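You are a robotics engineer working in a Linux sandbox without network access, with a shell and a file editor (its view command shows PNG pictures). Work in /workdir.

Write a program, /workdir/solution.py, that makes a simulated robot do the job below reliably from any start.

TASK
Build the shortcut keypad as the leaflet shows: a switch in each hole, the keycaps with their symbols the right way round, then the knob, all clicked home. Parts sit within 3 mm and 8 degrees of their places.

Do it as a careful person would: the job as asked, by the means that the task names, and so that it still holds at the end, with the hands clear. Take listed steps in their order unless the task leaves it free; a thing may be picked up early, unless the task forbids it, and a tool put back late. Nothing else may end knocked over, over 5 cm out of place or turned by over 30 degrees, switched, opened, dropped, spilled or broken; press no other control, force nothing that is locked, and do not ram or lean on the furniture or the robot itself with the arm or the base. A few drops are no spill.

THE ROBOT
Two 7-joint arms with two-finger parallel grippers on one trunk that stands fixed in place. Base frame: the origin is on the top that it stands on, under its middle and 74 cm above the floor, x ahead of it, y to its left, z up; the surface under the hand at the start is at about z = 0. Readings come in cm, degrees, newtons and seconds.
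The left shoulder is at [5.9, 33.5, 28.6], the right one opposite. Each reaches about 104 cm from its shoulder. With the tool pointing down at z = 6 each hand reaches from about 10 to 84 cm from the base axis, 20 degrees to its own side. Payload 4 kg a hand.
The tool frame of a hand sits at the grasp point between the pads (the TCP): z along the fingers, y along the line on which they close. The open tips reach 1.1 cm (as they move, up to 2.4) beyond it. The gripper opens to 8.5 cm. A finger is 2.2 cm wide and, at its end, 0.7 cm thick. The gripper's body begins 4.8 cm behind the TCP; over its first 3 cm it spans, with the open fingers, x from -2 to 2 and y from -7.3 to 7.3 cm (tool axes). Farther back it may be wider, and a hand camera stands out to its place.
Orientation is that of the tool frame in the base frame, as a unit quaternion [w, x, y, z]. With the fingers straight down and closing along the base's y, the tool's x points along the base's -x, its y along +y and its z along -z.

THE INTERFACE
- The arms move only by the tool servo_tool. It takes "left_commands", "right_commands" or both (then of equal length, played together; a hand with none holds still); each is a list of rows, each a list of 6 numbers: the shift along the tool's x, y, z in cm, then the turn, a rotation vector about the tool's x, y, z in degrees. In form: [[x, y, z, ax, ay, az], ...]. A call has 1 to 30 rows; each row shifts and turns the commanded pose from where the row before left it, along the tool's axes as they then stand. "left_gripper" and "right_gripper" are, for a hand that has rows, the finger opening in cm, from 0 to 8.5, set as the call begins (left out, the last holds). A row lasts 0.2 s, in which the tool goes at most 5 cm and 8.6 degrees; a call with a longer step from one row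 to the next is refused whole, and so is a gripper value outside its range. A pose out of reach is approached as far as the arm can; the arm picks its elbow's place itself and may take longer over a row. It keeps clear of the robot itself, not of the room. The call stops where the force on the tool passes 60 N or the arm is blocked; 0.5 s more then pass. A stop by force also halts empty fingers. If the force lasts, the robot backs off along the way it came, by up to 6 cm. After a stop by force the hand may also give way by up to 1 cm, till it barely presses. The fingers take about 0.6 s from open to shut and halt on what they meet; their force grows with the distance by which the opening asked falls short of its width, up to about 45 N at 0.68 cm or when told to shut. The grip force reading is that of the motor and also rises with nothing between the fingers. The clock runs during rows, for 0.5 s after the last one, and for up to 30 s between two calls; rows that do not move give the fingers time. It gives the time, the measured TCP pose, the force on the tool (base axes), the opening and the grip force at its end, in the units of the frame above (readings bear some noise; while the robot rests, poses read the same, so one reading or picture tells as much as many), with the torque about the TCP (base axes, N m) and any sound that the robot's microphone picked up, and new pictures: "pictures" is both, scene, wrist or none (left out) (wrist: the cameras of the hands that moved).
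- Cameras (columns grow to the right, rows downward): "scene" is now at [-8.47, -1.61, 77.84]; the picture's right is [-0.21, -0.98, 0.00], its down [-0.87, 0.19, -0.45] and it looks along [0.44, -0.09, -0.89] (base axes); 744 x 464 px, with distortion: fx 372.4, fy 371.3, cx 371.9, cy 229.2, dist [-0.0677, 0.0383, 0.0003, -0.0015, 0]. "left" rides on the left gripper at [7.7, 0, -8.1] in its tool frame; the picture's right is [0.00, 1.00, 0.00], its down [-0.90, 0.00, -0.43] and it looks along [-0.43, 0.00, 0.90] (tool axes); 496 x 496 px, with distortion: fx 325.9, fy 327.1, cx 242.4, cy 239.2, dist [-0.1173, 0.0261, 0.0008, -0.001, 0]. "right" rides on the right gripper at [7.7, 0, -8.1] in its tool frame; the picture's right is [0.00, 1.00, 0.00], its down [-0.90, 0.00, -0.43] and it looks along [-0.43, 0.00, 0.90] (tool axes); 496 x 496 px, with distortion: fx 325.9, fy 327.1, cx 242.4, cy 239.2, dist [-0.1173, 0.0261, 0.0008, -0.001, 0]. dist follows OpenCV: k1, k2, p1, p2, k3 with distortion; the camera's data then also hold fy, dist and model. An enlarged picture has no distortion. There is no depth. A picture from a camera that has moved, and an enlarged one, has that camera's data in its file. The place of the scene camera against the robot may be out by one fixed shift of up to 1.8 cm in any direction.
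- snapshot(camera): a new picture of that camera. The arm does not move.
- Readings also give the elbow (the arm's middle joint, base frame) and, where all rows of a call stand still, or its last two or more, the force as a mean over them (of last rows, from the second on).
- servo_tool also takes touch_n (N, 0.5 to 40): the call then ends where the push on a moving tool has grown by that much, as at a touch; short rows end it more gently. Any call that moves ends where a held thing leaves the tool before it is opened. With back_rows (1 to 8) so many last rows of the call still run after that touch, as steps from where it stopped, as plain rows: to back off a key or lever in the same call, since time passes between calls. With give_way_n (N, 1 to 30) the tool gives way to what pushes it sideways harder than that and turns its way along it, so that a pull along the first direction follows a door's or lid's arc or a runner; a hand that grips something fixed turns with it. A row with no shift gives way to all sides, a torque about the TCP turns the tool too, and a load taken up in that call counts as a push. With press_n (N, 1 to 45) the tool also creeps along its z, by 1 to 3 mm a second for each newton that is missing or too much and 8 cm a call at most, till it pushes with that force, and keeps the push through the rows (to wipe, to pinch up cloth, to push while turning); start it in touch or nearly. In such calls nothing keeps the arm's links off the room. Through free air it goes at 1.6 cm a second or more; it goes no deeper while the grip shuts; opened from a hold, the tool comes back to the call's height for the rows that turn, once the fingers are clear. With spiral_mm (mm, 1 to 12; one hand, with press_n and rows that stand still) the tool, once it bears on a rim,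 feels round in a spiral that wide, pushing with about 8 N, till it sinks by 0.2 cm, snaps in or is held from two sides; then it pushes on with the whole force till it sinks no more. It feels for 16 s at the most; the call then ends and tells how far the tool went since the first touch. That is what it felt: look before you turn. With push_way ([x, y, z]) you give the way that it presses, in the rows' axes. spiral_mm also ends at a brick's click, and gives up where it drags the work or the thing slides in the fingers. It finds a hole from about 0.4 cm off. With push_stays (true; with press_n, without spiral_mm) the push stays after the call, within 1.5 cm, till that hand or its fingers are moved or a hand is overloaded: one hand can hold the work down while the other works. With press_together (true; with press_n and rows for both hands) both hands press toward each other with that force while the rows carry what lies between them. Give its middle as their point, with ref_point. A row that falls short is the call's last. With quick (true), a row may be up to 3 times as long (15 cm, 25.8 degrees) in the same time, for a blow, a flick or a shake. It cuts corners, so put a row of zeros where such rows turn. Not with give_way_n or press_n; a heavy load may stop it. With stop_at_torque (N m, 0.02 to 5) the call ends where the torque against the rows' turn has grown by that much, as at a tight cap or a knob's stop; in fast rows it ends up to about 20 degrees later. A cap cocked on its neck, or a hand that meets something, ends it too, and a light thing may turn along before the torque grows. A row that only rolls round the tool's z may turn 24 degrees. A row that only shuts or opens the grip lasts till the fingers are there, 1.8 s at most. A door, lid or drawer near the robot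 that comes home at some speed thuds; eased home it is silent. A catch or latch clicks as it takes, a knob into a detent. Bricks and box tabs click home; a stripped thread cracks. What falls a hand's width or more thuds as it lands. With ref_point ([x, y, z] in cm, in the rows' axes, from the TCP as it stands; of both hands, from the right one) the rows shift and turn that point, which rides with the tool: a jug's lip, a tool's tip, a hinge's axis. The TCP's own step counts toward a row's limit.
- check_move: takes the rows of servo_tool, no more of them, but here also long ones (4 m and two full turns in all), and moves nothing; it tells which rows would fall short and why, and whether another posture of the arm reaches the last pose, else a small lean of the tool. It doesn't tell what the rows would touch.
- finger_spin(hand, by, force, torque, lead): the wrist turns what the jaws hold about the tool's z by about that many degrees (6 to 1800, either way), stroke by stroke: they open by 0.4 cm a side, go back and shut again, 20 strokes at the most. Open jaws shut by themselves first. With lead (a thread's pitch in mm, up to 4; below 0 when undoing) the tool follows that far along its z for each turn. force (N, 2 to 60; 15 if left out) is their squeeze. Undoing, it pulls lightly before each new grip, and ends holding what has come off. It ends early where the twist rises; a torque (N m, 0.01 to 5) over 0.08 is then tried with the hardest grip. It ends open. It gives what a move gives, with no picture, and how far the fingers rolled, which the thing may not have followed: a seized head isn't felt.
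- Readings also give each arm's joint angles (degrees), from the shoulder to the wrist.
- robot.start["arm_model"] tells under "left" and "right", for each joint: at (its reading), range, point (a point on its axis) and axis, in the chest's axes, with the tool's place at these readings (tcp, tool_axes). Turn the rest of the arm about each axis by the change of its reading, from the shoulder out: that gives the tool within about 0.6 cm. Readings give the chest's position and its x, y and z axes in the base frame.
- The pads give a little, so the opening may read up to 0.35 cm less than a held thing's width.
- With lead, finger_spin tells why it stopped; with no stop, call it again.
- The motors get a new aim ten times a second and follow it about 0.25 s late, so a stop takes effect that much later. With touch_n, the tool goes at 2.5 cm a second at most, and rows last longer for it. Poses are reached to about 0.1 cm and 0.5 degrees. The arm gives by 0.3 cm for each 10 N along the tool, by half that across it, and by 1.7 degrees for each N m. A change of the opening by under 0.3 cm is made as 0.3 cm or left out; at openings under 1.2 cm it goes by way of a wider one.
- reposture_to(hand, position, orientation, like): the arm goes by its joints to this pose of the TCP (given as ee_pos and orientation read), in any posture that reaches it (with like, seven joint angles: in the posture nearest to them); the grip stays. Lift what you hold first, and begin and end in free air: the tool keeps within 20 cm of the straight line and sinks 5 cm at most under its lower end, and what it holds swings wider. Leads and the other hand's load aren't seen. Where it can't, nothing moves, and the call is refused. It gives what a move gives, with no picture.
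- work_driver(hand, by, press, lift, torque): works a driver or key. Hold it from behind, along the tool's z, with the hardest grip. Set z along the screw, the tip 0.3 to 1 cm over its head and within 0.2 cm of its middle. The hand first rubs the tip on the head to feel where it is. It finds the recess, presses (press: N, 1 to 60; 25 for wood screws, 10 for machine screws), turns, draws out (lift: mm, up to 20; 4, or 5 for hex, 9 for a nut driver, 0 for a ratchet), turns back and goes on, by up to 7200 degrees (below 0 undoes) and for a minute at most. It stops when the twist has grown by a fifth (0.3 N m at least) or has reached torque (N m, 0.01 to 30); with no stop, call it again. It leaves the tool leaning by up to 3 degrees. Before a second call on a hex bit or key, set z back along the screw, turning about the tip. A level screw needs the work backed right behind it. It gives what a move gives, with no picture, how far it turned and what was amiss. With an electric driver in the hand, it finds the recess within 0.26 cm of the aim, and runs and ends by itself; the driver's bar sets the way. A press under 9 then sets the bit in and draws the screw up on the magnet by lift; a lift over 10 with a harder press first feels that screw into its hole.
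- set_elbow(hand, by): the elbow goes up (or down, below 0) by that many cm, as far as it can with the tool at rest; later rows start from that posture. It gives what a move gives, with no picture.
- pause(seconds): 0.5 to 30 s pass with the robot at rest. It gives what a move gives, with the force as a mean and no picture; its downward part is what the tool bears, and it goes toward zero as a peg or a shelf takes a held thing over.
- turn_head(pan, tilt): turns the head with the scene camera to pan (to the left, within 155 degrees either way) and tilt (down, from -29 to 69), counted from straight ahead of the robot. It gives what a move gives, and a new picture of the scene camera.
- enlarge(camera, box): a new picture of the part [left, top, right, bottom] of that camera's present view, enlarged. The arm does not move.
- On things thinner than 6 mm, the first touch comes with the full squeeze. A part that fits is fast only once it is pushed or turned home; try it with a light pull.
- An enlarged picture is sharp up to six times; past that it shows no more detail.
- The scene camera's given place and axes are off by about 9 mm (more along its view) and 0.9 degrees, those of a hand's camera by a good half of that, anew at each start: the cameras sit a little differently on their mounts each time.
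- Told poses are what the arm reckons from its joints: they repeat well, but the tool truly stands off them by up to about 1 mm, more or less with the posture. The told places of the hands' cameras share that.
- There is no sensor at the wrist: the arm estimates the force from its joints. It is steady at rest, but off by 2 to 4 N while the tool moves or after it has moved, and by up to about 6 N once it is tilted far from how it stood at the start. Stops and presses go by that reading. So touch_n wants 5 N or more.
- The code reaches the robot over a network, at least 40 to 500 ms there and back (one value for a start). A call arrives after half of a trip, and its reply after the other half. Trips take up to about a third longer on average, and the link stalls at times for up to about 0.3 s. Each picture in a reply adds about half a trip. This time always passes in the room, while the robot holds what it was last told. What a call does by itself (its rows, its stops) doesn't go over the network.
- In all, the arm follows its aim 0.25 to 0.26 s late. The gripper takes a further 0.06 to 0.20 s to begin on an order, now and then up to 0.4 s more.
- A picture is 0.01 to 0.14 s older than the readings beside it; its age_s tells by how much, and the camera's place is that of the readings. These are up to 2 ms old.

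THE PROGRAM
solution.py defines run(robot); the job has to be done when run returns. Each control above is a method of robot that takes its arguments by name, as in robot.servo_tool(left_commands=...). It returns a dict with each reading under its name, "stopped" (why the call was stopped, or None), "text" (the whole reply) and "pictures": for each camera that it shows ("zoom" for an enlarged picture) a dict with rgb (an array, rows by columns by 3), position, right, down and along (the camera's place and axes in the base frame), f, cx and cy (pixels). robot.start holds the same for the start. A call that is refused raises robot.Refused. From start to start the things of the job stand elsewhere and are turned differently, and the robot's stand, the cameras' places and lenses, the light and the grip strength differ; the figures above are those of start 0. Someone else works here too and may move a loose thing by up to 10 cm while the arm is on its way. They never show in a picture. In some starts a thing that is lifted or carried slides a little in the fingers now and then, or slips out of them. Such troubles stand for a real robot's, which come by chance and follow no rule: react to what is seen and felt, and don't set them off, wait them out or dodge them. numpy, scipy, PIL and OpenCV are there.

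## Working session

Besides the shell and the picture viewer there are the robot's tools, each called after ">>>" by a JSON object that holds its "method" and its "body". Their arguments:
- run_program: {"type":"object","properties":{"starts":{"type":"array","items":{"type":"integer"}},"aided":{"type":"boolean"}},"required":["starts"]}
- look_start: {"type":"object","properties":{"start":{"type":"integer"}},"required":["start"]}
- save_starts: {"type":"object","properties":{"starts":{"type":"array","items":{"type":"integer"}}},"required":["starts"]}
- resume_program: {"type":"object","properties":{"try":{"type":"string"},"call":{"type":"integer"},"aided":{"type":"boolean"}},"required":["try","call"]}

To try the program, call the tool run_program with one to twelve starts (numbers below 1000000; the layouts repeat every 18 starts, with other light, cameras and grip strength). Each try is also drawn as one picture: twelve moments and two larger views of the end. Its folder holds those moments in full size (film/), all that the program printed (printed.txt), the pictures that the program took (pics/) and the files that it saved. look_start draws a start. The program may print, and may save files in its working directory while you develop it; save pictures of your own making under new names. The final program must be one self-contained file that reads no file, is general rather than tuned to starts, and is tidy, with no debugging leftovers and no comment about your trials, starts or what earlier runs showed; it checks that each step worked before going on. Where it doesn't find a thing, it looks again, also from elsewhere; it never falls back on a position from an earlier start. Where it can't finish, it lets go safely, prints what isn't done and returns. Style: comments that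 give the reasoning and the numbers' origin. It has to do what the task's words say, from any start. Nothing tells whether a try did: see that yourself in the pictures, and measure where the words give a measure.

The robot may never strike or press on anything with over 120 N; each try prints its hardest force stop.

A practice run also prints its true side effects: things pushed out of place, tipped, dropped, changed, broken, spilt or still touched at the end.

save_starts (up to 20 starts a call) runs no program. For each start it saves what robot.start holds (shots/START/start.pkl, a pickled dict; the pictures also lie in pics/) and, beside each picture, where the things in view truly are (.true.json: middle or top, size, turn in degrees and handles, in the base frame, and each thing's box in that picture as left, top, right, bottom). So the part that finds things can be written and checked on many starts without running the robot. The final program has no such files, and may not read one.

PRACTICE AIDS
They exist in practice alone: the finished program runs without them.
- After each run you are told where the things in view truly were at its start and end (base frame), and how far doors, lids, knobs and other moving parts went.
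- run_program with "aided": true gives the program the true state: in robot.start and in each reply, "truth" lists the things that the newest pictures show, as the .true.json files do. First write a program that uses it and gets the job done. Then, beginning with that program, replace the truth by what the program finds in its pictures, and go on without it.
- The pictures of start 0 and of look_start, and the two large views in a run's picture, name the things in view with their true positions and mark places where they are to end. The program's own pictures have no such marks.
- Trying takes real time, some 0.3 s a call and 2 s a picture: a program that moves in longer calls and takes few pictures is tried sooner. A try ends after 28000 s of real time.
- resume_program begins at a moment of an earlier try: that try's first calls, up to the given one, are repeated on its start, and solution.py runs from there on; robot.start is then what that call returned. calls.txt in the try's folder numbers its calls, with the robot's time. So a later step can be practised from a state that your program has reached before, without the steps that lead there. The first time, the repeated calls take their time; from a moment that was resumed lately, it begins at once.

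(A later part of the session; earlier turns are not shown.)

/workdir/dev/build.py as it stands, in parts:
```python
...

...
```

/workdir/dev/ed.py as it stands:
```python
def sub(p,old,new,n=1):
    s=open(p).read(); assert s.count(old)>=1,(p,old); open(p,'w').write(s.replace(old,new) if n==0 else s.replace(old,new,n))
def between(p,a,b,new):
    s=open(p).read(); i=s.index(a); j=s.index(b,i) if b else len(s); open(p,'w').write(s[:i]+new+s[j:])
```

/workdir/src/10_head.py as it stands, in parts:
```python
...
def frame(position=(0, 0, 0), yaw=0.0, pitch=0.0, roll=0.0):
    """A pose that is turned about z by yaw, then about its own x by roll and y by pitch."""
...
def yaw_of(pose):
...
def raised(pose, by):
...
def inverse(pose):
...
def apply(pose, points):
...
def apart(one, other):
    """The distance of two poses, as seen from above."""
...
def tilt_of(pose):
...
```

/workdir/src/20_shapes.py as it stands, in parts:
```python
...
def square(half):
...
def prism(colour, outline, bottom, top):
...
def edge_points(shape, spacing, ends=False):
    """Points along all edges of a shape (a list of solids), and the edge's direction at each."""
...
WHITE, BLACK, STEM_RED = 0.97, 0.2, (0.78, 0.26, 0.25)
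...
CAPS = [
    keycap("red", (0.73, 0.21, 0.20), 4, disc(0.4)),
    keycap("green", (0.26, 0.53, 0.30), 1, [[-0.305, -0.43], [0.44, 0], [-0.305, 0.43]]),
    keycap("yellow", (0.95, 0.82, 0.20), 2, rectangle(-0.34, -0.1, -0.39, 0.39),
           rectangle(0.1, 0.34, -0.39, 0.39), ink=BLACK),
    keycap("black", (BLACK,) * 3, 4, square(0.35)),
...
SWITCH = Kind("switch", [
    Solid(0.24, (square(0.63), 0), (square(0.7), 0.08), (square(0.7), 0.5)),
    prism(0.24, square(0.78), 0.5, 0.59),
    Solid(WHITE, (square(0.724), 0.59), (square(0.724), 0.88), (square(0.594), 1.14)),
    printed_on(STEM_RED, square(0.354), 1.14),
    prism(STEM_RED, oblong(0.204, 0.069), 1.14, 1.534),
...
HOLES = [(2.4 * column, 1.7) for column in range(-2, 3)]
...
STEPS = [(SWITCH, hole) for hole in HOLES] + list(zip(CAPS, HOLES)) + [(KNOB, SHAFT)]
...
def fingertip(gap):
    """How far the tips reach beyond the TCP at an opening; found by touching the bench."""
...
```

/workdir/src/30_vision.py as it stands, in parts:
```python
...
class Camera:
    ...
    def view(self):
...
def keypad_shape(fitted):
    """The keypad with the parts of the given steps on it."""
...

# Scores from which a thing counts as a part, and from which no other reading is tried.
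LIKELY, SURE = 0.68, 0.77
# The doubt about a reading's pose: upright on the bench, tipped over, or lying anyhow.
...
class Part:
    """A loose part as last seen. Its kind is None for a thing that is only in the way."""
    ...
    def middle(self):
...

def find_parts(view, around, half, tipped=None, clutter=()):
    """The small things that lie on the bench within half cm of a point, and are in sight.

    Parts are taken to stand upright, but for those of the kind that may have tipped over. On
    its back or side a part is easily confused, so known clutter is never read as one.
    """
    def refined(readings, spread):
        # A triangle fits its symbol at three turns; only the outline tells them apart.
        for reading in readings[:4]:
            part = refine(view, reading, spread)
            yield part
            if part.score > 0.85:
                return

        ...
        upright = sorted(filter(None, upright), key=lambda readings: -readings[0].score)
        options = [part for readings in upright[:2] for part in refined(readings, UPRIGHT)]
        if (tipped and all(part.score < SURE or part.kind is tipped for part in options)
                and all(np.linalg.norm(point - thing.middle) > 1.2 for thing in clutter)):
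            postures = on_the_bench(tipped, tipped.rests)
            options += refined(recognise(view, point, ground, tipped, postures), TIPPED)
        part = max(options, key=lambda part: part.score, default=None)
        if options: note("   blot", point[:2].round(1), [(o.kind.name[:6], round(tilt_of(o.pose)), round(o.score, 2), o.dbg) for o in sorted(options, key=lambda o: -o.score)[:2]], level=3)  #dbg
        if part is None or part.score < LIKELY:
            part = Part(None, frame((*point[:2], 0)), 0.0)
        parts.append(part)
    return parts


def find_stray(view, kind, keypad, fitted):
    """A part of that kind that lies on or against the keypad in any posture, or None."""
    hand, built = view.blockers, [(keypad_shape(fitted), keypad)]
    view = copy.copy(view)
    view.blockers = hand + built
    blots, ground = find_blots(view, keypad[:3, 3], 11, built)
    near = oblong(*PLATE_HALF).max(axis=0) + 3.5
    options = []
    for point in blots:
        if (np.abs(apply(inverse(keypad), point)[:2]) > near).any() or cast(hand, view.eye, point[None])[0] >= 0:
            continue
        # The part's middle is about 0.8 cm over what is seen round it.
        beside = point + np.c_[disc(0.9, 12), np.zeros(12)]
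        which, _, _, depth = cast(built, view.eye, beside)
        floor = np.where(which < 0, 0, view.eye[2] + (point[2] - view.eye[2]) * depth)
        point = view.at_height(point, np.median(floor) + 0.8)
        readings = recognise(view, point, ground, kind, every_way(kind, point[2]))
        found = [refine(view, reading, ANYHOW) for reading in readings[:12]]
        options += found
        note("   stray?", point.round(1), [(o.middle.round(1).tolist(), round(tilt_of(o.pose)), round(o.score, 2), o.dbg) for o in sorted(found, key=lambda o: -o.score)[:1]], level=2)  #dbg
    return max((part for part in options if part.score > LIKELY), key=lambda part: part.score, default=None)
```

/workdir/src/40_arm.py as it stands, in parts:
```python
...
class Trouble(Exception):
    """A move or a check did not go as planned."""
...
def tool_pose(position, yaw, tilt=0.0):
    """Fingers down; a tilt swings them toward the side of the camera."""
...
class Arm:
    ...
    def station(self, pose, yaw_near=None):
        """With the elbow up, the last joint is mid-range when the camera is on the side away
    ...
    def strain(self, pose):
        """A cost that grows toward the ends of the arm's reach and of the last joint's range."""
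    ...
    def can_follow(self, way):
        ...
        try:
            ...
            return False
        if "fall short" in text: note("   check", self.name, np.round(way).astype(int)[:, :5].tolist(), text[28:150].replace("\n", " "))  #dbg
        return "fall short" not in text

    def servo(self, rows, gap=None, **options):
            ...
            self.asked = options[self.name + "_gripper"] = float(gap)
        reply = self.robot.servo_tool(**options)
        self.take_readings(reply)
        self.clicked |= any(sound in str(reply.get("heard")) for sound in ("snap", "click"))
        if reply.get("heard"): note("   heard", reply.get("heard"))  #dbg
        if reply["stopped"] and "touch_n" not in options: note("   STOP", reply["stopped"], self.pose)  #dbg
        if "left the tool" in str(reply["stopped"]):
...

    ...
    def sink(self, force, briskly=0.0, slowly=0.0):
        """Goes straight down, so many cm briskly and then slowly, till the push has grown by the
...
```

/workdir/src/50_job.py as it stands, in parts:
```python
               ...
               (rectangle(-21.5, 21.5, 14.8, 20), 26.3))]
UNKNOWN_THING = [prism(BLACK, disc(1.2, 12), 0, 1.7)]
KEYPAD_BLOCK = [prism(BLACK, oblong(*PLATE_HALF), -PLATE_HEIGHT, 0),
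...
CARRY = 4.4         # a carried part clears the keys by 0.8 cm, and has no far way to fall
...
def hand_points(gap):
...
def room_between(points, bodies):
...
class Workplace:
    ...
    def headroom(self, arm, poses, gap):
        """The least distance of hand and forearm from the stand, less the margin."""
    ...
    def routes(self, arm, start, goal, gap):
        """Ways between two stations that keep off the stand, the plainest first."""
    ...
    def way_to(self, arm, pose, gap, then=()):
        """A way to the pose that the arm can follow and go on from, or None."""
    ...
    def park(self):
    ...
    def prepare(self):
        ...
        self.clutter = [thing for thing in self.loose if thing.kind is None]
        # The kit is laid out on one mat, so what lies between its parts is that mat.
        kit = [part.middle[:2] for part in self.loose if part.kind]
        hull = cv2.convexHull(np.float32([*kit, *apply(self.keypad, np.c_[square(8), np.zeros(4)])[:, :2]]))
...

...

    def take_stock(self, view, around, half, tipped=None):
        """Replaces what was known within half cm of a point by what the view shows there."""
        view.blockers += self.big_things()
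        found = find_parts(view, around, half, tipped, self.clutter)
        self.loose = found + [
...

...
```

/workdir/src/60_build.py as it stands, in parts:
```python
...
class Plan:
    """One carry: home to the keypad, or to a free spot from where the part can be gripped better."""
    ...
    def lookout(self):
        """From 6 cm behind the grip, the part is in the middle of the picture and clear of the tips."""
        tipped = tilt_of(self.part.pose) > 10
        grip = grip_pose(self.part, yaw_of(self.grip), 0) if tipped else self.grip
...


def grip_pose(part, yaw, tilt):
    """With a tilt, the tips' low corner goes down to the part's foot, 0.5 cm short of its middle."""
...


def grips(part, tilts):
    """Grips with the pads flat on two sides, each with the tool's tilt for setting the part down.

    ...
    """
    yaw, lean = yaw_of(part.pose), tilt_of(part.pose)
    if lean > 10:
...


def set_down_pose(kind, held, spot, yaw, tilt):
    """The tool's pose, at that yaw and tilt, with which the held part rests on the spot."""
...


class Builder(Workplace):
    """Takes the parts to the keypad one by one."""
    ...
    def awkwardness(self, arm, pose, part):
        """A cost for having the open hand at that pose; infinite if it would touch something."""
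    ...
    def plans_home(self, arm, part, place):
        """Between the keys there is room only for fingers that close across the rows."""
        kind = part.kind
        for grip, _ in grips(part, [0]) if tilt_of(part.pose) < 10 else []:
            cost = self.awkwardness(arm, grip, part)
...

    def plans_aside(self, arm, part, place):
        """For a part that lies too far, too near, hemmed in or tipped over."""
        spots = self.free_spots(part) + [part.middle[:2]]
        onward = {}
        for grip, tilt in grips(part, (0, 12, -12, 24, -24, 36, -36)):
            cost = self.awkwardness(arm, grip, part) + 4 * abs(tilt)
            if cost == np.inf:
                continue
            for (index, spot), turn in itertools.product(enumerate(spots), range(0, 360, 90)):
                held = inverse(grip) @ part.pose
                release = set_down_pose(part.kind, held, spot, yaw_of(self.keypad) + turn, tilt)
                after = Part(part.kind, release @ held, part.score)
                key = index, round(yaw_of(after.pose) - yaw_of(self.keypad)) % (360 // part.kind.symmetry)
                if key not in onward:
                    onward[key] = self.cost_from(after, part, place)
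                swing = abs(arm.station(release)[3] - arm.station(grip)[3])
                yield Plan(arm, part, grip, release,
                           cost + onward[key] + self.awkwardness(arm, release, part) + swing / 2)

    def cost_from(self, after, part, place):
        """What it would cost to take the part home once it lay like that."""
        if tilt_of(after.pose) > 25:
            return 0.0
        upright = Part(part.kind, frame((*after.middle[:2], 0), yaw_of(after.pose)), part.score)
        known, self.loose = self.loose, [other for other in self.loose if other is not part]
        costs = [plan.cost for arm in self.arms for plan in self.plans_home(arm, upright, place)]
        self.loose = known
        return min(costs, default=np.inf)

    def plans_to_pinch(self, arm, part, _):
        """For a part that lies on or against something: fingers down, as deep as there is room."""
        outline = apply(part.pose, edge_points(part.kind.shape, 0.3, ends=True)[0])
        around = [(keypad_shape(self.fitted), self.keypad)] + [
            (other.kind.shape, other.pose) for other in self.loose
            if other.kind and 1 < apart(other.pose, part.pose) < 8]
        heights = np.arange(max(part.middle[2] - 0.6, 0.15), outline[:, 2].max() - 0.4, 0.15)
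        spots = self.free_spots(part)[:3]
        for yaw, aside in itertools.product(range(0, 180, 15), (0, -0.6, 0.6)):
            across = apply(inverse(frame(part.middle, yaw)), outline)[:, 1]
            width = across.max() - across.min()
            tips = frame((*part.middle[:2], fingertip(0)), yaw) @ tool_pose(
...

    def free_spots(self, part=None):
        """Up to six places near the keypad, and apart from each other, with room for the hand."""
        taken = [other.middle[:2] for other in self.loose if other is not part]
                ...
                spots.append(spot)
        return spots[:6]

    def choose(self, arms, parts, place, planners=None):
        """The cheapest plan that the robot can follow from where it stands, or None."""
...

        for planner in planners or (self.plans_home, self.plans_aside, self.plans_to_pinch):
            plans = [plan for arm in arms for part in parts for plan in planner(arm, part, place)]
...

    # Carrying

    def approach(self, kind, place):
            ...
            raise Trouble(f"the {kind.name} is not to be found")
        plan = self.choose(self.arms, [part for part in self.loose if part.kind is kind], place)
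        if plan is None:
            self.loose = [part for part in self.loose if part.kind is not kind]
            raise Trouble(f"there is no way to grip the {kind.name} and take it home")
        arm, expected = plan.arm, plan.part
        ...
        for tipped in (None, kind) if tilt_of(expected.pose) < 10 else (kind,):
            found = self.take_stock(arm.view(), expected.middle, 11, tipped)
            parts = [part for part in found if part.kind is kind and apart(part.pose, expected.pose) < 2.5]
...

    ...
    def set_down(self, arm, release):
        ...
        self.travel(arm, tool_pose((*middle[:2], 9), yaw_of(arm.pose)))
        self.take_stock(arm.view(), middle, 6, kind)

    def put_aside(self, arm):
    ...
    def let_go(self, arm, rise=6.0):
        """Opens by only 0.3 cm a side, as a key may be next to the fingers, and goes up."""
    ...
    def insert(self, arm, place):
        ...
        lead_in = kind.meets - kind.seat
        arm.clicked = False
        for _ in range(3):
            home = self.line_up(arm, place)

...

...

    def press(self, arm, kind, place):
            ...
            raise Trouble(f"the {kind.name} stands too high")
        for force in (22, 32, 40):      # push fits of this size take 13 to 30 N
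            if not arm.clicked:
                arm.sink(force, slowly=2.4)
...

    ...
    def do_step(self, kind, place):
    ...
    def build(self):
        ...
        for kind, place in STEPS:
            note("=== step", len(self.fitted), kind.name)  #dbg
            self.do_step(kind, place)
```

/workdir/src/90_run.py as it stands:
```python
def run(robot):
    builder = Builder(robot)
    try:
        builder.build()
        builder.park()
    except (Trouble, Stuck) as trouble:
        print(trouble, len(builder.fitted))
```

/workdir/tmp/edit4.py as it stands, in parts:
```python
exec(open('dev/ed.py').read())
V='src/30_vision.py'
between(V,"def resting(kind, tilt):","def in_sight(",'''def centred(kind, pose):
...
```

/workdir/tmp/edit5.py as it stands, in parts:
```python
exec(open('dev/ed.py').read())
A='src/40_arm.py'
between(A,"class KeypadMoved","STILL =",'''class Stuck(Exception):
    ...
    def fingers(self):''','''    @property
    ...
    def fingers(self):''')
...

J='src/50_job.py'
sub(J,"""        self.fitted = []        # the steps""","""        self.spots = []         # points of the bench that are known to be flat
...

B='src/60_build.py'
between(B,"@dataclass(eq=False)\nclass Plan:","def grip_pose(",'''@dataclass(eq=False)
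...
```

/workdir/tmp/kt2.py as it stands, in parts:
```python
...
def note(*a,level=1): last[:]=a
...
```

```bash
cd /workdir && cat > tmp/e.py <<'EOF'
exec(open('dev/ed.py').read())
V='src/30_vision.py'; B='src/60_build.py'; J='src/50_job.py'; A='src/40_arm.py'
sub(V,'''# Scores from which a thing counts as a part, and from which no other reading is tried.
LIKELY, SURE = 0.68, 0.77''','''# Scores from which a thing counts as a part where one is expected, from which it does so
# anywhere, and from which no other reading is tried. Marks and shadows score under 0.5.
PLAUSIBLE, LIKELY, SURE = 0.58, 0.68, 0.77''')
sub(V,'def find_parts(view, around, half, tipped=None, clutter=()):','def find_parts(view, around, half, tipped=None, clutter=(), expected=False):')
sub(V,'''    its back or side a part is easily confused, so known clutter is never read as one.
''','''    its back or side a part is easily confused, so known clutter is never read as one. It can
    also show nothing but a blank face, which is enough if it is expected at that point.
''')
sub(V,'''        if part is None or part.score < LIKELY:''','''        awaited = expected and part and part.kind is tipped and np.linalg.norm(point - around) < 2.5
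        if part is None or part.score < (PLAUSIBLE if awaited else LIKELY):''')
sub(V,'''    return max((part for part in options if part.score > LIKELY), key=lambda part: part.score, default=None)''',
'''    best = max(options, key=lambda part: part.score, default=None)
    return best if best and best.score > PLAUSIBLE else None''')
sub(J,'def take_stock(self, view, around, half, tipped=None):','def take_stock(self, view, around, half, tipped=None, expected=False):')
sub(J,'find_parts(view, around, half, tipped, self.clutter)','find_parts(view, around, half, tipped, self.clutter, expected)')
sub(J,'''        # The kit is laid out on one mat, so what lies between its parts is that mat.
''','''        # What lies between the kit's parts is flat bench, and a safe place to put one down.
''')
sub(B,'found = self.take_stock(arm.view(), expected.middle, 11, tipped)','found = self.take_stock(arm.view(), expected.middle, 11, tipped, expected=True)')
sub(B,'self.take_stock(arm.view(), middle, 6, kind)','self.take_stock(arm.view(), middle, 6, kind, expected=True)')
between(B,'''        tipped = tilt_of(self.part.pose) > 10''','def grip_pose','''        swung = tilt_of(self.part.pose) > 10 and not self.pinch
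        return (grip_pose(self.part, yaw_of(self.grip), 0) if swung else self.grip) @ frame((0, 0, -6))


''')
between(B,'    def plans_aside','    def free_spots','''    def plans_aside(self, arm, part, place):
        """For a part that lies too far, too near, hemmed in or tipped over."""
        return self.relays(arm, part, place, [
            (grip, tilt, self.awkwardness(arm, grip, part) + 4 * abs(tilt), 0.0)
            for grip, tilt in grips(part, (0, 12, -12, 24, -24, 36, -36))])

    def plans_to_pinch(self, arm, part, place, tilts=(0,)):
        """For a part that lies on or against something: the tips go as deep as there is room."""
        outline = apply(part.pose, edge_points(part.kind.shape, 0.3, ends=True)[0])
        around = [(BENCH, np.eye(4)), (keypad_shape(self.fitted), self.keypad)] + [
            (other.kind.shape, other.pose) for other in self.loose
            if other.kind and 1 < apart(other.pose, part.pose) < 8]
        heights = np.arange(max(part.middle[2] - 0.6, 0.15), outline[:, 2].max() - 0.4, 0.15)
        pinches = []
        for yaw, tilt in itertools.product(range(0, 360, 15), tilts):
            across = apply(inverse(frame(part.middle, yaw)), outline)[:, 1]
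            width = across.max() - across.min()
            points = np.vstack([hand_points(round(width + change, 1)) for change in (0.6, -0.3)])
            points = points[points[:, 2] > -1.5]
            for height, aside in itertools.product(heights, (0, -0.6, 0.6)):
                tips = tool_pose((aside, (across.max() + across.min()) / 2, height), 0, tilt)
                grip = frame((*part.middle[:2], 0), yaw) @ tips @ frame((0, 0, -fingertip(0)))
                if arm.strain(grip) == np.inf or self.headroom(arm, [grip], 3.0) < 0:
                    break
                if room_between(apply(grip, points), around) > 0.06:
                    # The narrowest way is the one with the pads flat on the part.
                    poor = 600 * width + 400 * max(height - part.middle[2] + 0.3, 0) + 100 * abs(aside)
                    pinches.append((grip, tilt, poor + arm.strain(grip), width))
                    break
        return self.relays(arm, part, place, pinches)

    def plans_to_reach(self, arm, part, place):
        """For a tipped part that lies too far or too near for upright fingers."""
        return self.plans_to_pinch(arm, part, place, (20, -20, 35, -35))

    def relays(self, arm, part, place, ways):
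        """Plans that put the part down elsewhere, for ways to take it: (grip, tilt, cost, pinch)."""
        spots = self.free_spots(part)
        onward = {}
        for grip, tilt, cost, pinch in ways:
            if cost == np.inf:
                continue
            held = inverse(grip) @ part.pose
            for (index, spot), turn in itertools.product(enumerate(spots), range(0, 360, 90)):
                release = set_down_pose(part.kind, held, spot, yaw_of(self.keypad) + turn, tilt)
                after = Part(part.kind, release @ held, part.score)
                period = 360 // (part.kind.symmetry if tilt_of(after.pose) < 45 else 1)
                key = index, round((yaw_of(after.pose) - yaw_of(self.keypad)) % period / 15)
                if key not in onward:
                    onward[key] = self.cost_from(after, part, place)
                swing = abs(arm.station(release)[3] - arm.station(grip)[3])
                if onward[key] < np.inf:
                    total = cost + onward[key] + self.awkwardness(arm, release, part) + swing / 2
                    yield Plan(arm, part, grip, release, total, pinch=pinch)

    def cost_from(self, after, part, place):
        """What the next grip would cost once the part had been let go like that."""
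        if tilt_of(after.pose) > 45:
            return min(self.awkwardness(arm, grip, part) for arm in self.arms for grip, _ in grips(after))
        upright = Part(part.kind, frame((*after.middle[:2], 0), yaw_of(after.pose)), part.score)
        known, self.loose = self.loose, [other for other in self.loose if other is not part]
        costs = [plan.cost for arm in self.arms for plan in self.plans_home(arm, upright, place)]
        self.loose = known
        return min(costs, default=np.inf)

''')
sub(B,'def grips(part, tilts):','def grips(part, tilts=(0,)):')
sub(B,'grips(part, [0]) if','grips(part) if')
sub(B,'''        """Up to six places near the keypad, and apart from each other, with room for the hand."""''','''        """Up to ten places near the keypad, and apart from each other, with room for the hand."""''')
sub(B,'return spots[:6]','return spots[:10]')
between(B,'        for planner in planners or','    # Carrying','''        def roughly(arm, pose):
            return arm, *np.round(arm.station(pose) / (2, 2, 9, 10, 10, 10))

        for planner in planners or (self.plans_home, self.plans_aside, self.plans_to_pinch,
                                    self.plans_to_reach):
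            plans = [plan for arm in arms for part in parts for plan in planner(arm, part, place)]
            barred = set()      # many plans share a pose that the robot cannot get to
            for plan in sorted((plan for plan in plans if plan.cost < np.inf), key=cost):
                arm, gap = plan.arm, plan.opening
                if len(barred) > 25 or barred & {roughly(arm, plan.grip), roughly(arm, plan.release)}:
                    continue
                lifted, over = (arm.station(raised(pose, CARRY)) for pose in (plan.grip, plan.release))
                down = [lifted, arm.station(plan.grip)]
                carry = next(self.routes(arm, lifted, over, gap), None)
                if carry and self.way_to(arm, plan.lookout, gap,
                                         [*down, lifted, *carry, arm.station(plan.release)]):
                    note("plan", arm.name, plan.part.kind.name, plan.part.pose, "grip", plan.grip, "to", plan.release, "home" if plan.home else "pinch %.2f" % plan.pinch if plan.pinch else "aside", round(plan.cost), "barred", len(barred))  #dbg
                    return plan
                gets_there = self.way_to(arm, plan.lookout, gap, down)
                barred.add(roughly(arm, plan.release if gets_there else plan.grip))
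            note("  no plan by", planner.__name__, len(plans), len(barred))  #dbg
        return None

''')
sub(B,'''        plan = self.choose(self.arms, [part for part in self.loose if part.kind is kind], place)
        if plan is None:
            self.loose = [part for part in self.loose if part.kind is not kind]
''','''        parts = [part for part in self.loose if part.kind is kind]
        plan = self.choose(self.arms, parts, place)
        if plan is None:
            self.clutter += parts
            self.loose = [part for part in self.loose if part.kind is not kind]
''')
sub(B,'''        for force in (22, 32, 40):      # push fits of this size take 13 to 30 N
''','''        arm.clicked = False
        for force in (22, 32, 40):      # push fits of this size take 13 to 30 N
''')
sub(J,'''UNKNOWN_THING =''','''BENCH = [prism(WHITE, square(200), -5, 0)]
UNKNOWN_THING =''')
sub(A,'''        if "fall short" in text: note("   check", self.name, np.round(way).astype(int)[:, :5].tolist(), text[28:150].replace("\\n", " "))  #dbg''',
'''        if "fall short" in text: note("   check", self.name, np.round(way).astype(int)[:, :5].tolist(), text[28:150].replace("\\n", " "), level=2)  #dbg''')
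sub(A,'''        reply = self.robot.servo_tool(**options)
''','''        try:
            reply = self.robot.servo_tool(**options)
        except self.robot.Refused as refusal:
            raise Trouble(f"the {self.name} arm refused a move: {refusal}") from refusal
''')
sub(B,'''            note("=== step", len(self.fitted), kind.name)  #dbg
            self.do_step(kind, place)
''','''            note("=== step", len(self.fitted), kind.name)  #dbg
            self.do_step(kind, place)

    def withdraw(self):
        """Leaves the hands empty and clear, whatever state the job is in."""
        arm = self.working
        if arm is None:
            return
        if arm.load and arm.holding:
            with contextlib.suppress(Trouble, Stuck):
                self.put_aside(arm)
        with contextlib.suppress(Trouble):
            if arm.load and arm.holding:
                arm.sink(7, briskly=arm.pose[2, 3])
            self.let_go(arm)
        with contextlib.suppress(Trouble):
            self.park()
''')
open('src/90_run.py','w').write('''

def run(robot):
    builder = Builder(robot)
    try:
        builder.build()
    except (Trouble, Stuck, robot.Refused) as trouble:
        left = [f"{kind.name} {number}" if kind is SWITCH else kind.name
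                for number, (kind, _) in enumerate(STEPS, 1) if number > len(builder.fitted)]
        print(f"Stopped because {trouble}. Not fitted: {', '.join(left)}.")
    finally:
        builder.withdraw()
''')
EOF
python tmp/e.py; cat > tmp/p.py <<'EOF'
exec(open('dev/fake.py').read())
b=builder('runs/017_start4'); b.loose=[p for p in b.loose if p.kind.name[:3] in('pur','tea','kno')]; b.fitted=STEPS[:15]
for pose in (frame((26.61,-.45,.97),105.9,96.1),frame((32.52,-18.48,.96),108.6,95.7),frame((18.3,-.6,1.27),32,180),frame((86,-20,.96),10,95.7),frame((12,-29,.96),10,95.7),b.keypad@frame((-.9,0,1.5),10,120),frame((88,-20,0),10)):
  part=Part(CAPS[6],pose,.9); b.loose.append(part); t=time.time()
  b.choose(b.arms,[part],HOLES[6]); print(round(time.time()-t,1))
  b.loose.pop()
EOF
python tmp/p.py | cut -c1-330
```

```text
  no plan by plans_home 0 0
  no plan by plans_aside 0 0
plan left orange keycap (array([26.61, -0.45,  0.97]), array([105.9,  96.1,   0. ])) grip (array([26.44,  0.15,  2.64]), array([ 15., 180.,   0.])) to (array([ 17.47, -11.81,   2.61]), array([ 25., 180.,   0.])) pinch 1.46 880 barred 0
2.4
  no plan by plans_home 0 0
  no plan by plans_aside 0 0
plan left orange keycap (array([ 32.52, -18.48,   0.96]), array([108.6,  95.7,   0. ])) grip (array([ 32.32, -17.9 ,   2.64]), array([ 15., 180.,   0.])) to (array([20.48, -2.81,  2.61]), array([ 25., 180.,   0.])) pinch 1.52 919 barred 0
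2.3
  no plan by plans_home 0 0
plan left orange keycap (array([18.3 , -0.6 ,  1.27]), array([ 32., 180.,   0.])) grip (array([19.35,  0.06,  2.47]), array([  32., -130.,    0.])) to (array([ 30.81, -18.57,   2.14]), array([ 25., 140.,   0.])) aside 164 barred 0
0.3
  no plan by plans_home 0 0
  no plan by plans_aside 0 0
  no plan by plans_to_pinch 0 0
plan right orange keycap (array([ 86.  , -20.  ,   0.96]), array([10. , 95.7,  0. ])) grip (array([ 85.84, -20.06,   2.65]), array([-165., -160.,    0.])) to (array([40.73, -6.1 ,  2.62]), array([-155., -160.,    0.])) pinch 1.84 1169 barred 0
1.9
  no plan by plans_home 0 0
plan left orange keycap (array([ 12.  , -29.  ,   0.96]), array([10. , 95.7,  0. ])) grip (array([ 13.84, -28.67,   2.49]), array([  10., -130.,    0.])) to (array([ 31.03, -18.47,   1.96]), array([ 25., 140.,   0.])) aside 168 barred 0
0.4
  no plan by plans_home 0 0
  no plan by plans_aside 0 0
plan right orange keycap (array([28.65, -9.18,  3.1 ]), array([ 35., 120.,   0.])) grip (array([29.36, -9.41,  5.42]), array([-60., 180.,   0.])) to (array([ 32.68, -18.36,   3.6 ]), array([-65., 180.,   0.])) pinch 2.06 1536 barred 0
7.0
  no plan by plans_home 0 0
plan right orange keycap (array([ 88., -20.,   0.]), array([10.,  0.,  0.])) grip (array([ 87.19, -20.14,   2.66]), array([-170., -144.,    0.])) to (array([31.72,  2.85,  2.66]), array([-155., -144.,    0.])) aside 152 barred 0
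0.2
```

```bash
cd /workdir && cat > tmp/e.py <<'EOF'
exec(open('dev/ed.py').read())
B='src/60_build.py'
between(B,'''    yaw, lean = yaw_of(part.pose), tilt_of(part.pose)''','def set_down_pose','''    lean = tilt_of(part.pose)
    yaws = yaw_of(part.pose) + np.arange(0, 360, 90 if part.kind.symmetry <= 4 else 30)
    if lean < 10:
        return [(grip_pose(part, yaw, tilt), tilt) for yaw in yaws for tilt in tilts]
    if lean < 165:
        yaws = [np.degrees(np.arctan2(part.pose[1, 2], part.pose[0, 2]))]
    other = min(lean, 90) - 40
    return [(grip_pose(part, yaw + turn, tilt), last)
            for yaw in yaws for turn, tilt, last in ((0, other, -40), (180, -40, other))]


''')
sub(B,'''        spots = self.free_spots(part)
        onward''','''        spots = self.free_spots(part) or [part.middle[:2]]
        onward''')
EOF
python tmp/e.py; python tmp/p.py | grep "^plan" | cut -c1-250; python dev/build.py; python -m pyflakes solution.py
```

```text
plan left orange keycap (array([26.61, -0.45,  0.97]), array([105.9,  96.1,   0. ])) grip (array([26.44,  0.15,  2.64]), array([ 15., 180.,   0.])) to (array([ 17.47, -11.81,   2.61]), array([ 25., 180.,   0.])) pinch 1.46 880 barred 0
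plan left orange keycap (array([ 32.52, -18.48,   0.96]), array([108.6,  95.7,   0. ])) grip (array([ 32.32, -17.9 ,   2.64]), array([ 15., 180.,   0.])) to (array([20.48, -2.81,  2.61]), array([ 25., 180.,   0.])) pinch 1.52 919 barred 0
plan left orange keycap (array([18.3 , -0.6 ,  1.27]), array([ 32., 180.,   0.])) grip (array([19.35,  0.06,  2.47]), array([  32., -130.,    0.])) to (array([ 30.81, -18.57,   2.14]), array([ 25., 140.,   0.])) aside 164 barred 0
plan right orange keycap (array([ 86.  , -20.  ,   0.96]), array([10. , 95.7,  0. ])) grip (array([ 85.84, -20.06,   2.65]), array([-165., -160.,    0.])) to (array([40.73, -6.1 ,  2.62]), array([-155., -160.,    0.])) pinch 1.84 1169 barred 0
plan left orange keycap (array([ 12.  , -29.  ,   0.96]), array([10. , 95.7,  0. ])) grip (array([ 13.84, -28.67,   2.49]), array([  10., -130.,    0.])) to (array([ 31.03, -18.47,   1.96]), array([ 25., 140.,   0.])) aside 168 barred 0
plan right orange keycap (array([28.65, -9.18,  3.1 ]), array([ 35., 120.,   0.])) grip (array([29.36, -9.41,  5.42]), array([-60., 180.,   0.])) to (array([ 32.68, -18.36,   3.6 ]), array([-65., 180.,   0.])) pinch 2.06 1536 barred 0
plan right orange keycap (array([ 88., -20.,   0.]), array([10.,  0.,  0.])) grip (array([ 87.19, -20.14,   2.66]), array([-170., -144.,    0.])) to (array([31.72,  2.85,  2.66]), array([-155., -144.,    0.])) aside 152 barred 0
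python3.13: No module named pyflakes
```

>>> {"method": "run_program", "body": {"starts": [7,8,9,10,11,12]}}

```text
start 7: the program ran to its end; ended at 1097 s after 702 calls; force stops 0; side effects: none; picture: runs/018_start7/film.png
truly, at the start (base frame, cm): shortcut keypad middle [34.2, -17.3, 1.5], turned -97.0 degrees; key mechanism middle [47.5, 1.4, 0.8], turned 100.0 degrees; key mechanism middle [22.4, -9.2, 0.8], turned 119.0 degrees; key mechanism middle [36.2, -5.5, 0.8], turned 172.0 degrees; key mechanism middle [27.3, -29.7, 0.8], turned -90.0 degrees; key mechanism middle [15.5, -8.4, 0.8], turned -90.0 degrees; key mechanism middle [22.2, -1.6, 0.8], turned 3.0 degrees; key mechanism middle [7.8, 8.3, 0.8], turned -26.0 degrees; key mechanism middle [34.1, -2.1, 0.8], turned 169.0 degrees; key mechanism middle [26.8, 6.0, 0.8], turned -42.0 degrees; red keycap middle [70.9, -10.7, 0.6], turned 169.0 degrees; green keycap middle [59.1, -24.6, 0.6], turned 179.0 degrees; yellow keycap middle [59.4, -0.4, 0.6], turned 114.0 degrees; black keycap middle [41.4, -4.2, 0.6], turned -40.0 degrees; blue keycap middle [41.9, -8.1, 0.6], turned 3.0 degrees; white keycap middle [61.9, -8.0, 0.6], turned -48.0 degrees
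truly, at the end (base frame, cm): shortcut keypad middle [32.8, -18.4, 1.5], turned -101.0 degrees; key mechanism middle [34.0, -21.1, 1.9], turned 79.0 degrees; key mechanism middle [30.6, -20.4, 1.9], turned -101.0 degrees; key mechanism middle [31.1, -18.1, 1.9], turned -101.0 degrees; key mechanism middle [33.5, -23.4, 1.9], turned -11.0 degrees; red keycap middle [35.4, -14.0, 2.9], turned 169.0 degrees; green keycap middle [34.9, -16.3, 2.9], turned -101.0 degrees; yellow keycap middle [34.4, -18.7, 2.9], turned 79.0 degrees; black keycap middle [34.0, -21.1, 2.9], turned -9.0 degrees; blue keycap middle [33.5, -23.4, 2.9], turned -101.0 degrees; white keycap middle [32.0, -13.3, 2.9], turned -101.0 degrees; orange keycap middle [31.6, -15.7, 2.9], turned 84.0 degrees; purple keycap middle [31.1, -18.1, 2.9], turned -11.0 degrees; teal keycap middle [30.6, -20.4, 2.9], turned -102.0 degrees; volume knob middle [30.1, -23.3, 2.8], turned -65.0 degrees; keypad leaflet middle [44.7, 24.3, 13.3], turned -12.0 degrees

start 8: the program ran to its end; ended at 1389 s after 1212 calls; force stops 0; side effects: none; picture: runs/018_start8/film.png
truly, at the start (base frame, cm): shortcut keypad middle [18.4, -5.8, 1.5], turned 73.0 degrees; key mechanism middle [13.9, 13.1, 0.8], turned 97.0 degrees; key mechanism middle [32.1, 7.1, 0.8], turned -85.0 degrees; key mechanism middle [23.5, 10.2, 0.8], turned -80.0 degrees; key mechanism middle [36.8, 21.5, 0.8], turned 104.0 degrees; key mechanism middle [21.9, 18.3, 0.8], turned 52.0 degrees; key mechanism middle [22.3, 23.0, 0.8], turned 108.0 degrees; key mechanism middle [40.7, 4.9, 0.8], turned 84.0 degrees; key mechanism middle [9.4, 6.6, 0.8], turned -95.0 degrees; key mechanism middle [32.6, 12.0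, 0.8], turned -151.0 degrees; red keycap middle [28.3, -36.4, 0.6], turned -169.0 degrees; green keycap middle [11.9, -28.7, 0.6], turned -82.0 degrees; yellow keycap middle [37.0, -25.1, 0.6], turned -156.0 degrees; black keycap middle [31.4, -10.1, 0.6], turned -102.0 degrees; blue keycap middle [21.4, -22.4, 0.6], turned -133.0 degrees; white keycap middle [28.6, -42.3, 0.6], turned -73.0 degrees
truly, at the end (base frame, cm): shortcut keypad middle [18.5, -5.2, 1.5], turned 75.0 degrees; key mechanism middle [20.1, -5.6, 1.9], turned 75.0 degrees; key mechanism middle [16.2, -7.1, 1.9], turned -105.0 degrees; key mechanism middle [16.8, -4.7, 1.9], turned -105.0 degrees; key mechanism middle [15.6, -9.4, 1.9], turned 75.0 degrees; key mechanism middle [19.5, -8.0, 1.9], turned 75.0 degrees; key mechanism middle [20.8, -3.3, 1.9], turned 75.0 degrees; key mechanism middle [18.8, -10.3, 1.9], turned 75.0 degrees; key mechanism middle [18.1, -0.1, 1.9], turned -105.0 degrees; key mechanism middle [17.5, -2.4, 1.9], turned -105.0 degrees; red keycap middle [15.6, -9.4, 2.9], turned -106.0 degrees; green keycap middle [16.2, -7.1, 2.9], turned 75.0 degrees; yellow keycap middle [16.8, -4.7, 2.9], turned -105.0 degrees; black keycap middle [17.5, -2.4, 2.9], turned -105.0 degrees; blue keycap middle [18.1, -0.1, 2.9], turned 75.0 degrees; white keycap middle [18.8, -10.3, 2.9], turned 75.0 degrees

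start 9: the program ran to its end; ended at 1089 s after 702 calls; force stops 0; side effects: none; picture: runs/018_start9/film.png
truly, at the start (base frame, cm): shortcut keypad middle [21.6, -4.3, 1.5], turned -47.0 degrees; key mechanism middle [35.0, -6.3, 0.8], turned 102.0 degrees; key mechanism middle [42.3, 3.2, 0.8], turned 157.0 degrees; key mechanism middle [36.6, -10.0, 0.8], turned -172.0 degrees; key mechanism middle [21.9, 25.4, 0.8], turned -48.0 degrees; key mechanism middle [36.3, 10.8, 0.8], turned -74.0 degrees; key mechanism middle [8.7, 6.1, 0.8], turned 172.0 degrees; key mechanism middle [33.0, 4.0, 0.8], turned 96.0 degrees; key mechanism middle [38.0, 0.0, 0.8], turned -142.0 degrees; key mechanism middle [23.5, 11.1, 0.8], turned 165.0 degrees; red keycap middle [17.4, -26.8, 0.6], turned 49.0 degrees; green keycap middle [30.4, -30.5, 0.6], turned 60.0 degrees; yellow keycap middle [41.4, -14.7, 0.6], turned -173.0 degrees; black keycap middle [17.1, -20.4, 0.6], turned -29.0 degrees; blue keycap middle [15.8, -15.5, 0.6], turned -97.0 degrees; white keycap middle [45.4, -28.1, 0.6], turned -37.0 degrees
truly, at the end (base frame, cm): shortcut keypad middle [22.4, -2.0, 1.5], turned -47.0 degrees; key mechanism middle [26.9, -4.4, 1.9], turned -137.0 degrees; key mechanism middle [22.8, -5.0, 1.9], turned -47.0 degrees; key mechanism middle [17.9, 0.3, 1.9], turned 133.0 degrees; red keycap middle [20.3, 2.6, 2.9], turned 42.0 degrees; green keycap middle [22.0, 0.9, 2.9], turned -47.0 degrees; yellow keycap middle [23.6, -0.9, 2.9], turned 133.0 degrees; black keycap middle [25.3, -2.6, 2.9], turned -49.0 degrees; blue keycap middle [26.9, -4.4, 2.9], turned -46.0 degrees; white keycap middle [17.9, 0.3, 2.9], turned -46.0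 degrees; orange keycap middle [19.5, -1.5, 2.9], turned 43.0 degrees; purple keycap middle [21.1, -3.2, 2.9], turned -46.0 degrees; teal keycap middle [22.8, -5.0, 2.9], turned -50.0 degrees; volume knob middle [24.8, -7.1, 2.8], turned -30.0 degrees; knurled thumb nut middle [32.5, -47.8, 1.2], turned -90.0 degrees; knurled thumb nut middle [32.5, -53.0, 1.2], turned -90.0 degrees

start 10: the program ran to its end; ended at 1626 s after 857 calls; force stops 0; side effects: none; picture: runs/018_start10/film.png
truly, at the start (base frame, cm): shortcut keypad middle [47.5, -12.5, 1.5], turned 75.0 degrees; key mechanism middle [56.5, -17.2, 0.8], turned -67.0 degrees; key mechanism middle [56.3, -2.3, 0.8], turned 38.0 degrees; key mechanism middle [26.4, -6.2, 0.8], turned -122.0 degrees; key mechanism middle [42.2, 1.2, 0.8], turned 2.0 degrees; key mechanism middle [37.3, -19.5, 0.8], turned 42.0 degrees; key mechanism middle [44.2, 9.8, 0.8], turned 87.0 degrees; key mechanism middle [34.9, 1.8, 0.8], turned 72.0 degrees; key mechanism middle [23.8, -18.2, 0.8], turned -148.0 degrees; key mechanism middle [31.0, 5.3, 0.8], turned -65.0 degrees; red keycap middle [65.0, -11.3, 0.6], turned 31.0 degrees; green keycap middle [65.1, -15.4, 0.6], turned -135.0 degrees; yellow keycap middle [64.1, 8.8, 0.6], turned -81.0 degrees; black keycap middle [61.1, 4.6, 0.6], turned 142.0 degrees; blue keycap middle [61.7, -6.9, 0.6], turned -3.0 degrees; white keycap middle [71.8, 1.8, 0.6], turned -85.0 degrees
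truly, at the end (base frame, cm): shortcut keypad middle [45.9, -9.8, 1.5], turned 69.0 degrees; key mechanism middle [45.8, -14.9, 1.9], turned -111.0 degrees; key mechanism middle [46.0, -4.8, 1.9], turned 69.0 degrees; key mechanism middle [42.6, -13.7, 1.9], turned 69.0 degrees; key mechanism middle [47.5, -10.4, 1.9], turned 69.0 degrees; key mechanism middle [43.5, -11.5, 1.9], turned 69.0 degrees; key mechanism middle [48.3, -8.2, 1.9], turned -111.0 degrees; key mechanism middle [46.6, -12.7, 1.9], turned -21.0 degrees; red keycap middle [42.6, -13.7, 2.9], turned -21.0 degrees; green keycap middle [43.5, -11.5, 2.9], turned 69.0 degrees; yellow keycap middle [44.3, -9.2, 2.9], turned -111.0 degrees; black keycap middle [45.2, -7.0, 2.9], turned 160.0 degrees; blue keycap middle [46.0, -4.8, 2.9], turned 71.0 degrees; white keycap middle [45.8, -14.9, 2.9], turned -111.0 degrees; orange keycap middle [46.6, -12.7, 2.9], turned 70.0 degrees; purple keycap middle [47.5, -10.4, 2.9], turned -20.0 degrees

start 11: the program ran to its end; ended at 1190 s after 1195 calls; force stops 0; side effects: none; picture: runs/018_start11/film.png
truly, at the start (base frame, cm): shortcut keypad middle [20.1, 0.2, 1.5], turned 178.0 degrees; key mechanism middle [15.2, -18.5, 0.8], turned -106.0 degrees; key mechanism middle [3.6, 25.4, 0.8], turned -87.0 degrees; key mechanism middle [29.0, 8.2, 0.8], turned -104.0 degrees; key mechanism middle [26.7, 18.5, 0.8], turned -6.0 degrees; key mechanism middle [21.8, 18.1, 0.8], turned -42.0 degrees; key mechanism middle [14.8, 24.1, 0.8], turned -24.0 degrees; key mechanism middle [42.1, 23.2, 0.8], turned -102.0 degrees; key mechanism middle [38.2, 16.5, 0.8], turned 175.0 degrees; key mechanism middle [28.2, 13.9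, 0.8], turned 77.0 degrees; red keycap middle [15.6, -27.4, 0.6], turned -89.0 degrees; green keycap middle [21.9, -23.7, 0.6], turned -7.0 degrees; yellow keycap middle [42.5, -17.7, 0.6], turned -49.0 degrees; black keycap middle [23.9, -9.6, 0.6], turned -82.0 degrees; blue keycap middle [32.2, -11.9, 0.6], turned 15.0 degrees; white keycap middle [45.1, -23.8, 0.6], turned 120.0 degrees
truly, at the end (base frame, cm): shortcut keypad middle [22.6, 0.1, 1.5], turned 170.0 degrees; key mechanism middle [20.0, -1.1, 1.9], turned -100.0 degrees; key mechanism middle [20.6, 2.2, 1.9], turned -100.0 degrees; key mechanism middle [24.7, -1.9, 1.9], turned -100.0 degrees; key mechanism middle [17.6, -0.7, 1.9], turned -10.0 degrees; key mechanism middle [22.9, 1.8, 1.9], turned -10.0 degrees; key mechanism middle [25.3, 1.4, 1.9], turned -10.0 degrees; key mechanism middle [27.7, 1.0, 1.9], turned 170.0 degrees; key mechanism middle [27.1, -2.3, 1.9], turned 170.0 degrees; key mechanism middle [22.4, -1.5, 1.9], turned 80.0 degrees; red keycap middle [27.1, -2.3, 2.9], turned -100.0 degrees; green keycap middle [24.7, -1.9, 2.9], turned 169.0 degrees; yellow keycap middle [22.4, -1.5, 2.9], turned -10.0 degrees; black keycap middle [20.0, -1.1, 2.9], turned -97.0 degrees; blue keycap middle [17.6, -0.7, 2.9], turned 170.0 degrees; white keycap middle [27.7, 1.0, 2.9], turned 169.0 degrees

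start 12: the program ran to its end; ended at 1049 s after 714 calls; force stops 0; side effects: none; picture: runs/018_start12/film.png
truly, at the start (base frame, cm): shortcut keypad middle [44.1, -6.8, 1.5], turned -87.0 degrees; key mechanism middle [25.6, -15.2, 0.8], turned 150.0 degrees; key mechanism middle [29.4, 1.8, 0.8], turned 46.0 degrees; key mechanism middle [36.1, -25.8, 0.8], turned 5.0 degrees; key mechanism middle [34.3, -8.0, 0.8], turned -154.0 degrees; key mechanism middle [40.7, 11.8, 0.8], turned -34.0 degrees; key mechanism middle [39.0, 7.1, 0.8], turned 168.0 degrees; key mechanism middle [55.8, -12.7, 0.8], turned -61.0 degrees; key mechanism middle [22.7, -9.5, 0.8], turned 84.0 degrees; key mechanism middle [19.3, 9.6, 0.8], turned -153.0 degrees; red keycap middle [66.9, 8.2, 0.6], turned -107.0 degrees; green keycap middle [72.5, -16.4, 0.6], turned -83.0 degrees; yellow keycap middle [52.4, 3.0, 0.6], turned -110.0 degrees; black keycap middle [55.3, -0.9, 0.6], turned 93.0 degrees; blue keycap middle [61.2, -3.0, 0.6], turned 31.0 degrees; white keycap middle [68.9, -9.2, 0.6], turned -82.0 degrees
truly, at the end (base frame, cm): shortcut keypad middle [40.8, -6.8, 1.5], turned -89.0 degrees; key mechanism middle [42.5, -9.1, 1.9], turned 1.0 degrees; key mechanism middle [42.4, -1.9, 1.9], turned 1.0 degrees; key mechanism middle [42.5, -4.3, 1.9], turned -179.0 degrees; key mechanism middle [39.1, -4.4, 1.9], turned -89.0 degrees; key mechanism middle [42.6, -11.5, 1.9], turned -179.0 degrees; key mechanism middle [39.0, -2.0, 1.9], turned 91.0 degrees; key mechanism middle [42.5, -6.7, 1.9], turned -179.0 degrees; red keycap middle [42.4, -1.9, 2.9], turned -90.0 degrees; green keycap middle [42.5, -4.3, 2.9], turned -90.0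 degrees; yellow keycap middle [42.5, -6.7, 2.9], turned -89.0 degrees; black keycap middle [42.5, -9.1, 2.9], turned 92.0 degrees; blue keycap middle [42.6, -11.5, 2.9], turned -89.0 degrees; white keycap middle [39.0, -2.0, 2.9], turned -89.0 degrees; orange keycap middle [39.1, -4.4, 2.9], turned 91.0 degrees; purple keycap middle [39.1, -6.8, 2.9], turned 3.0 degrees
```

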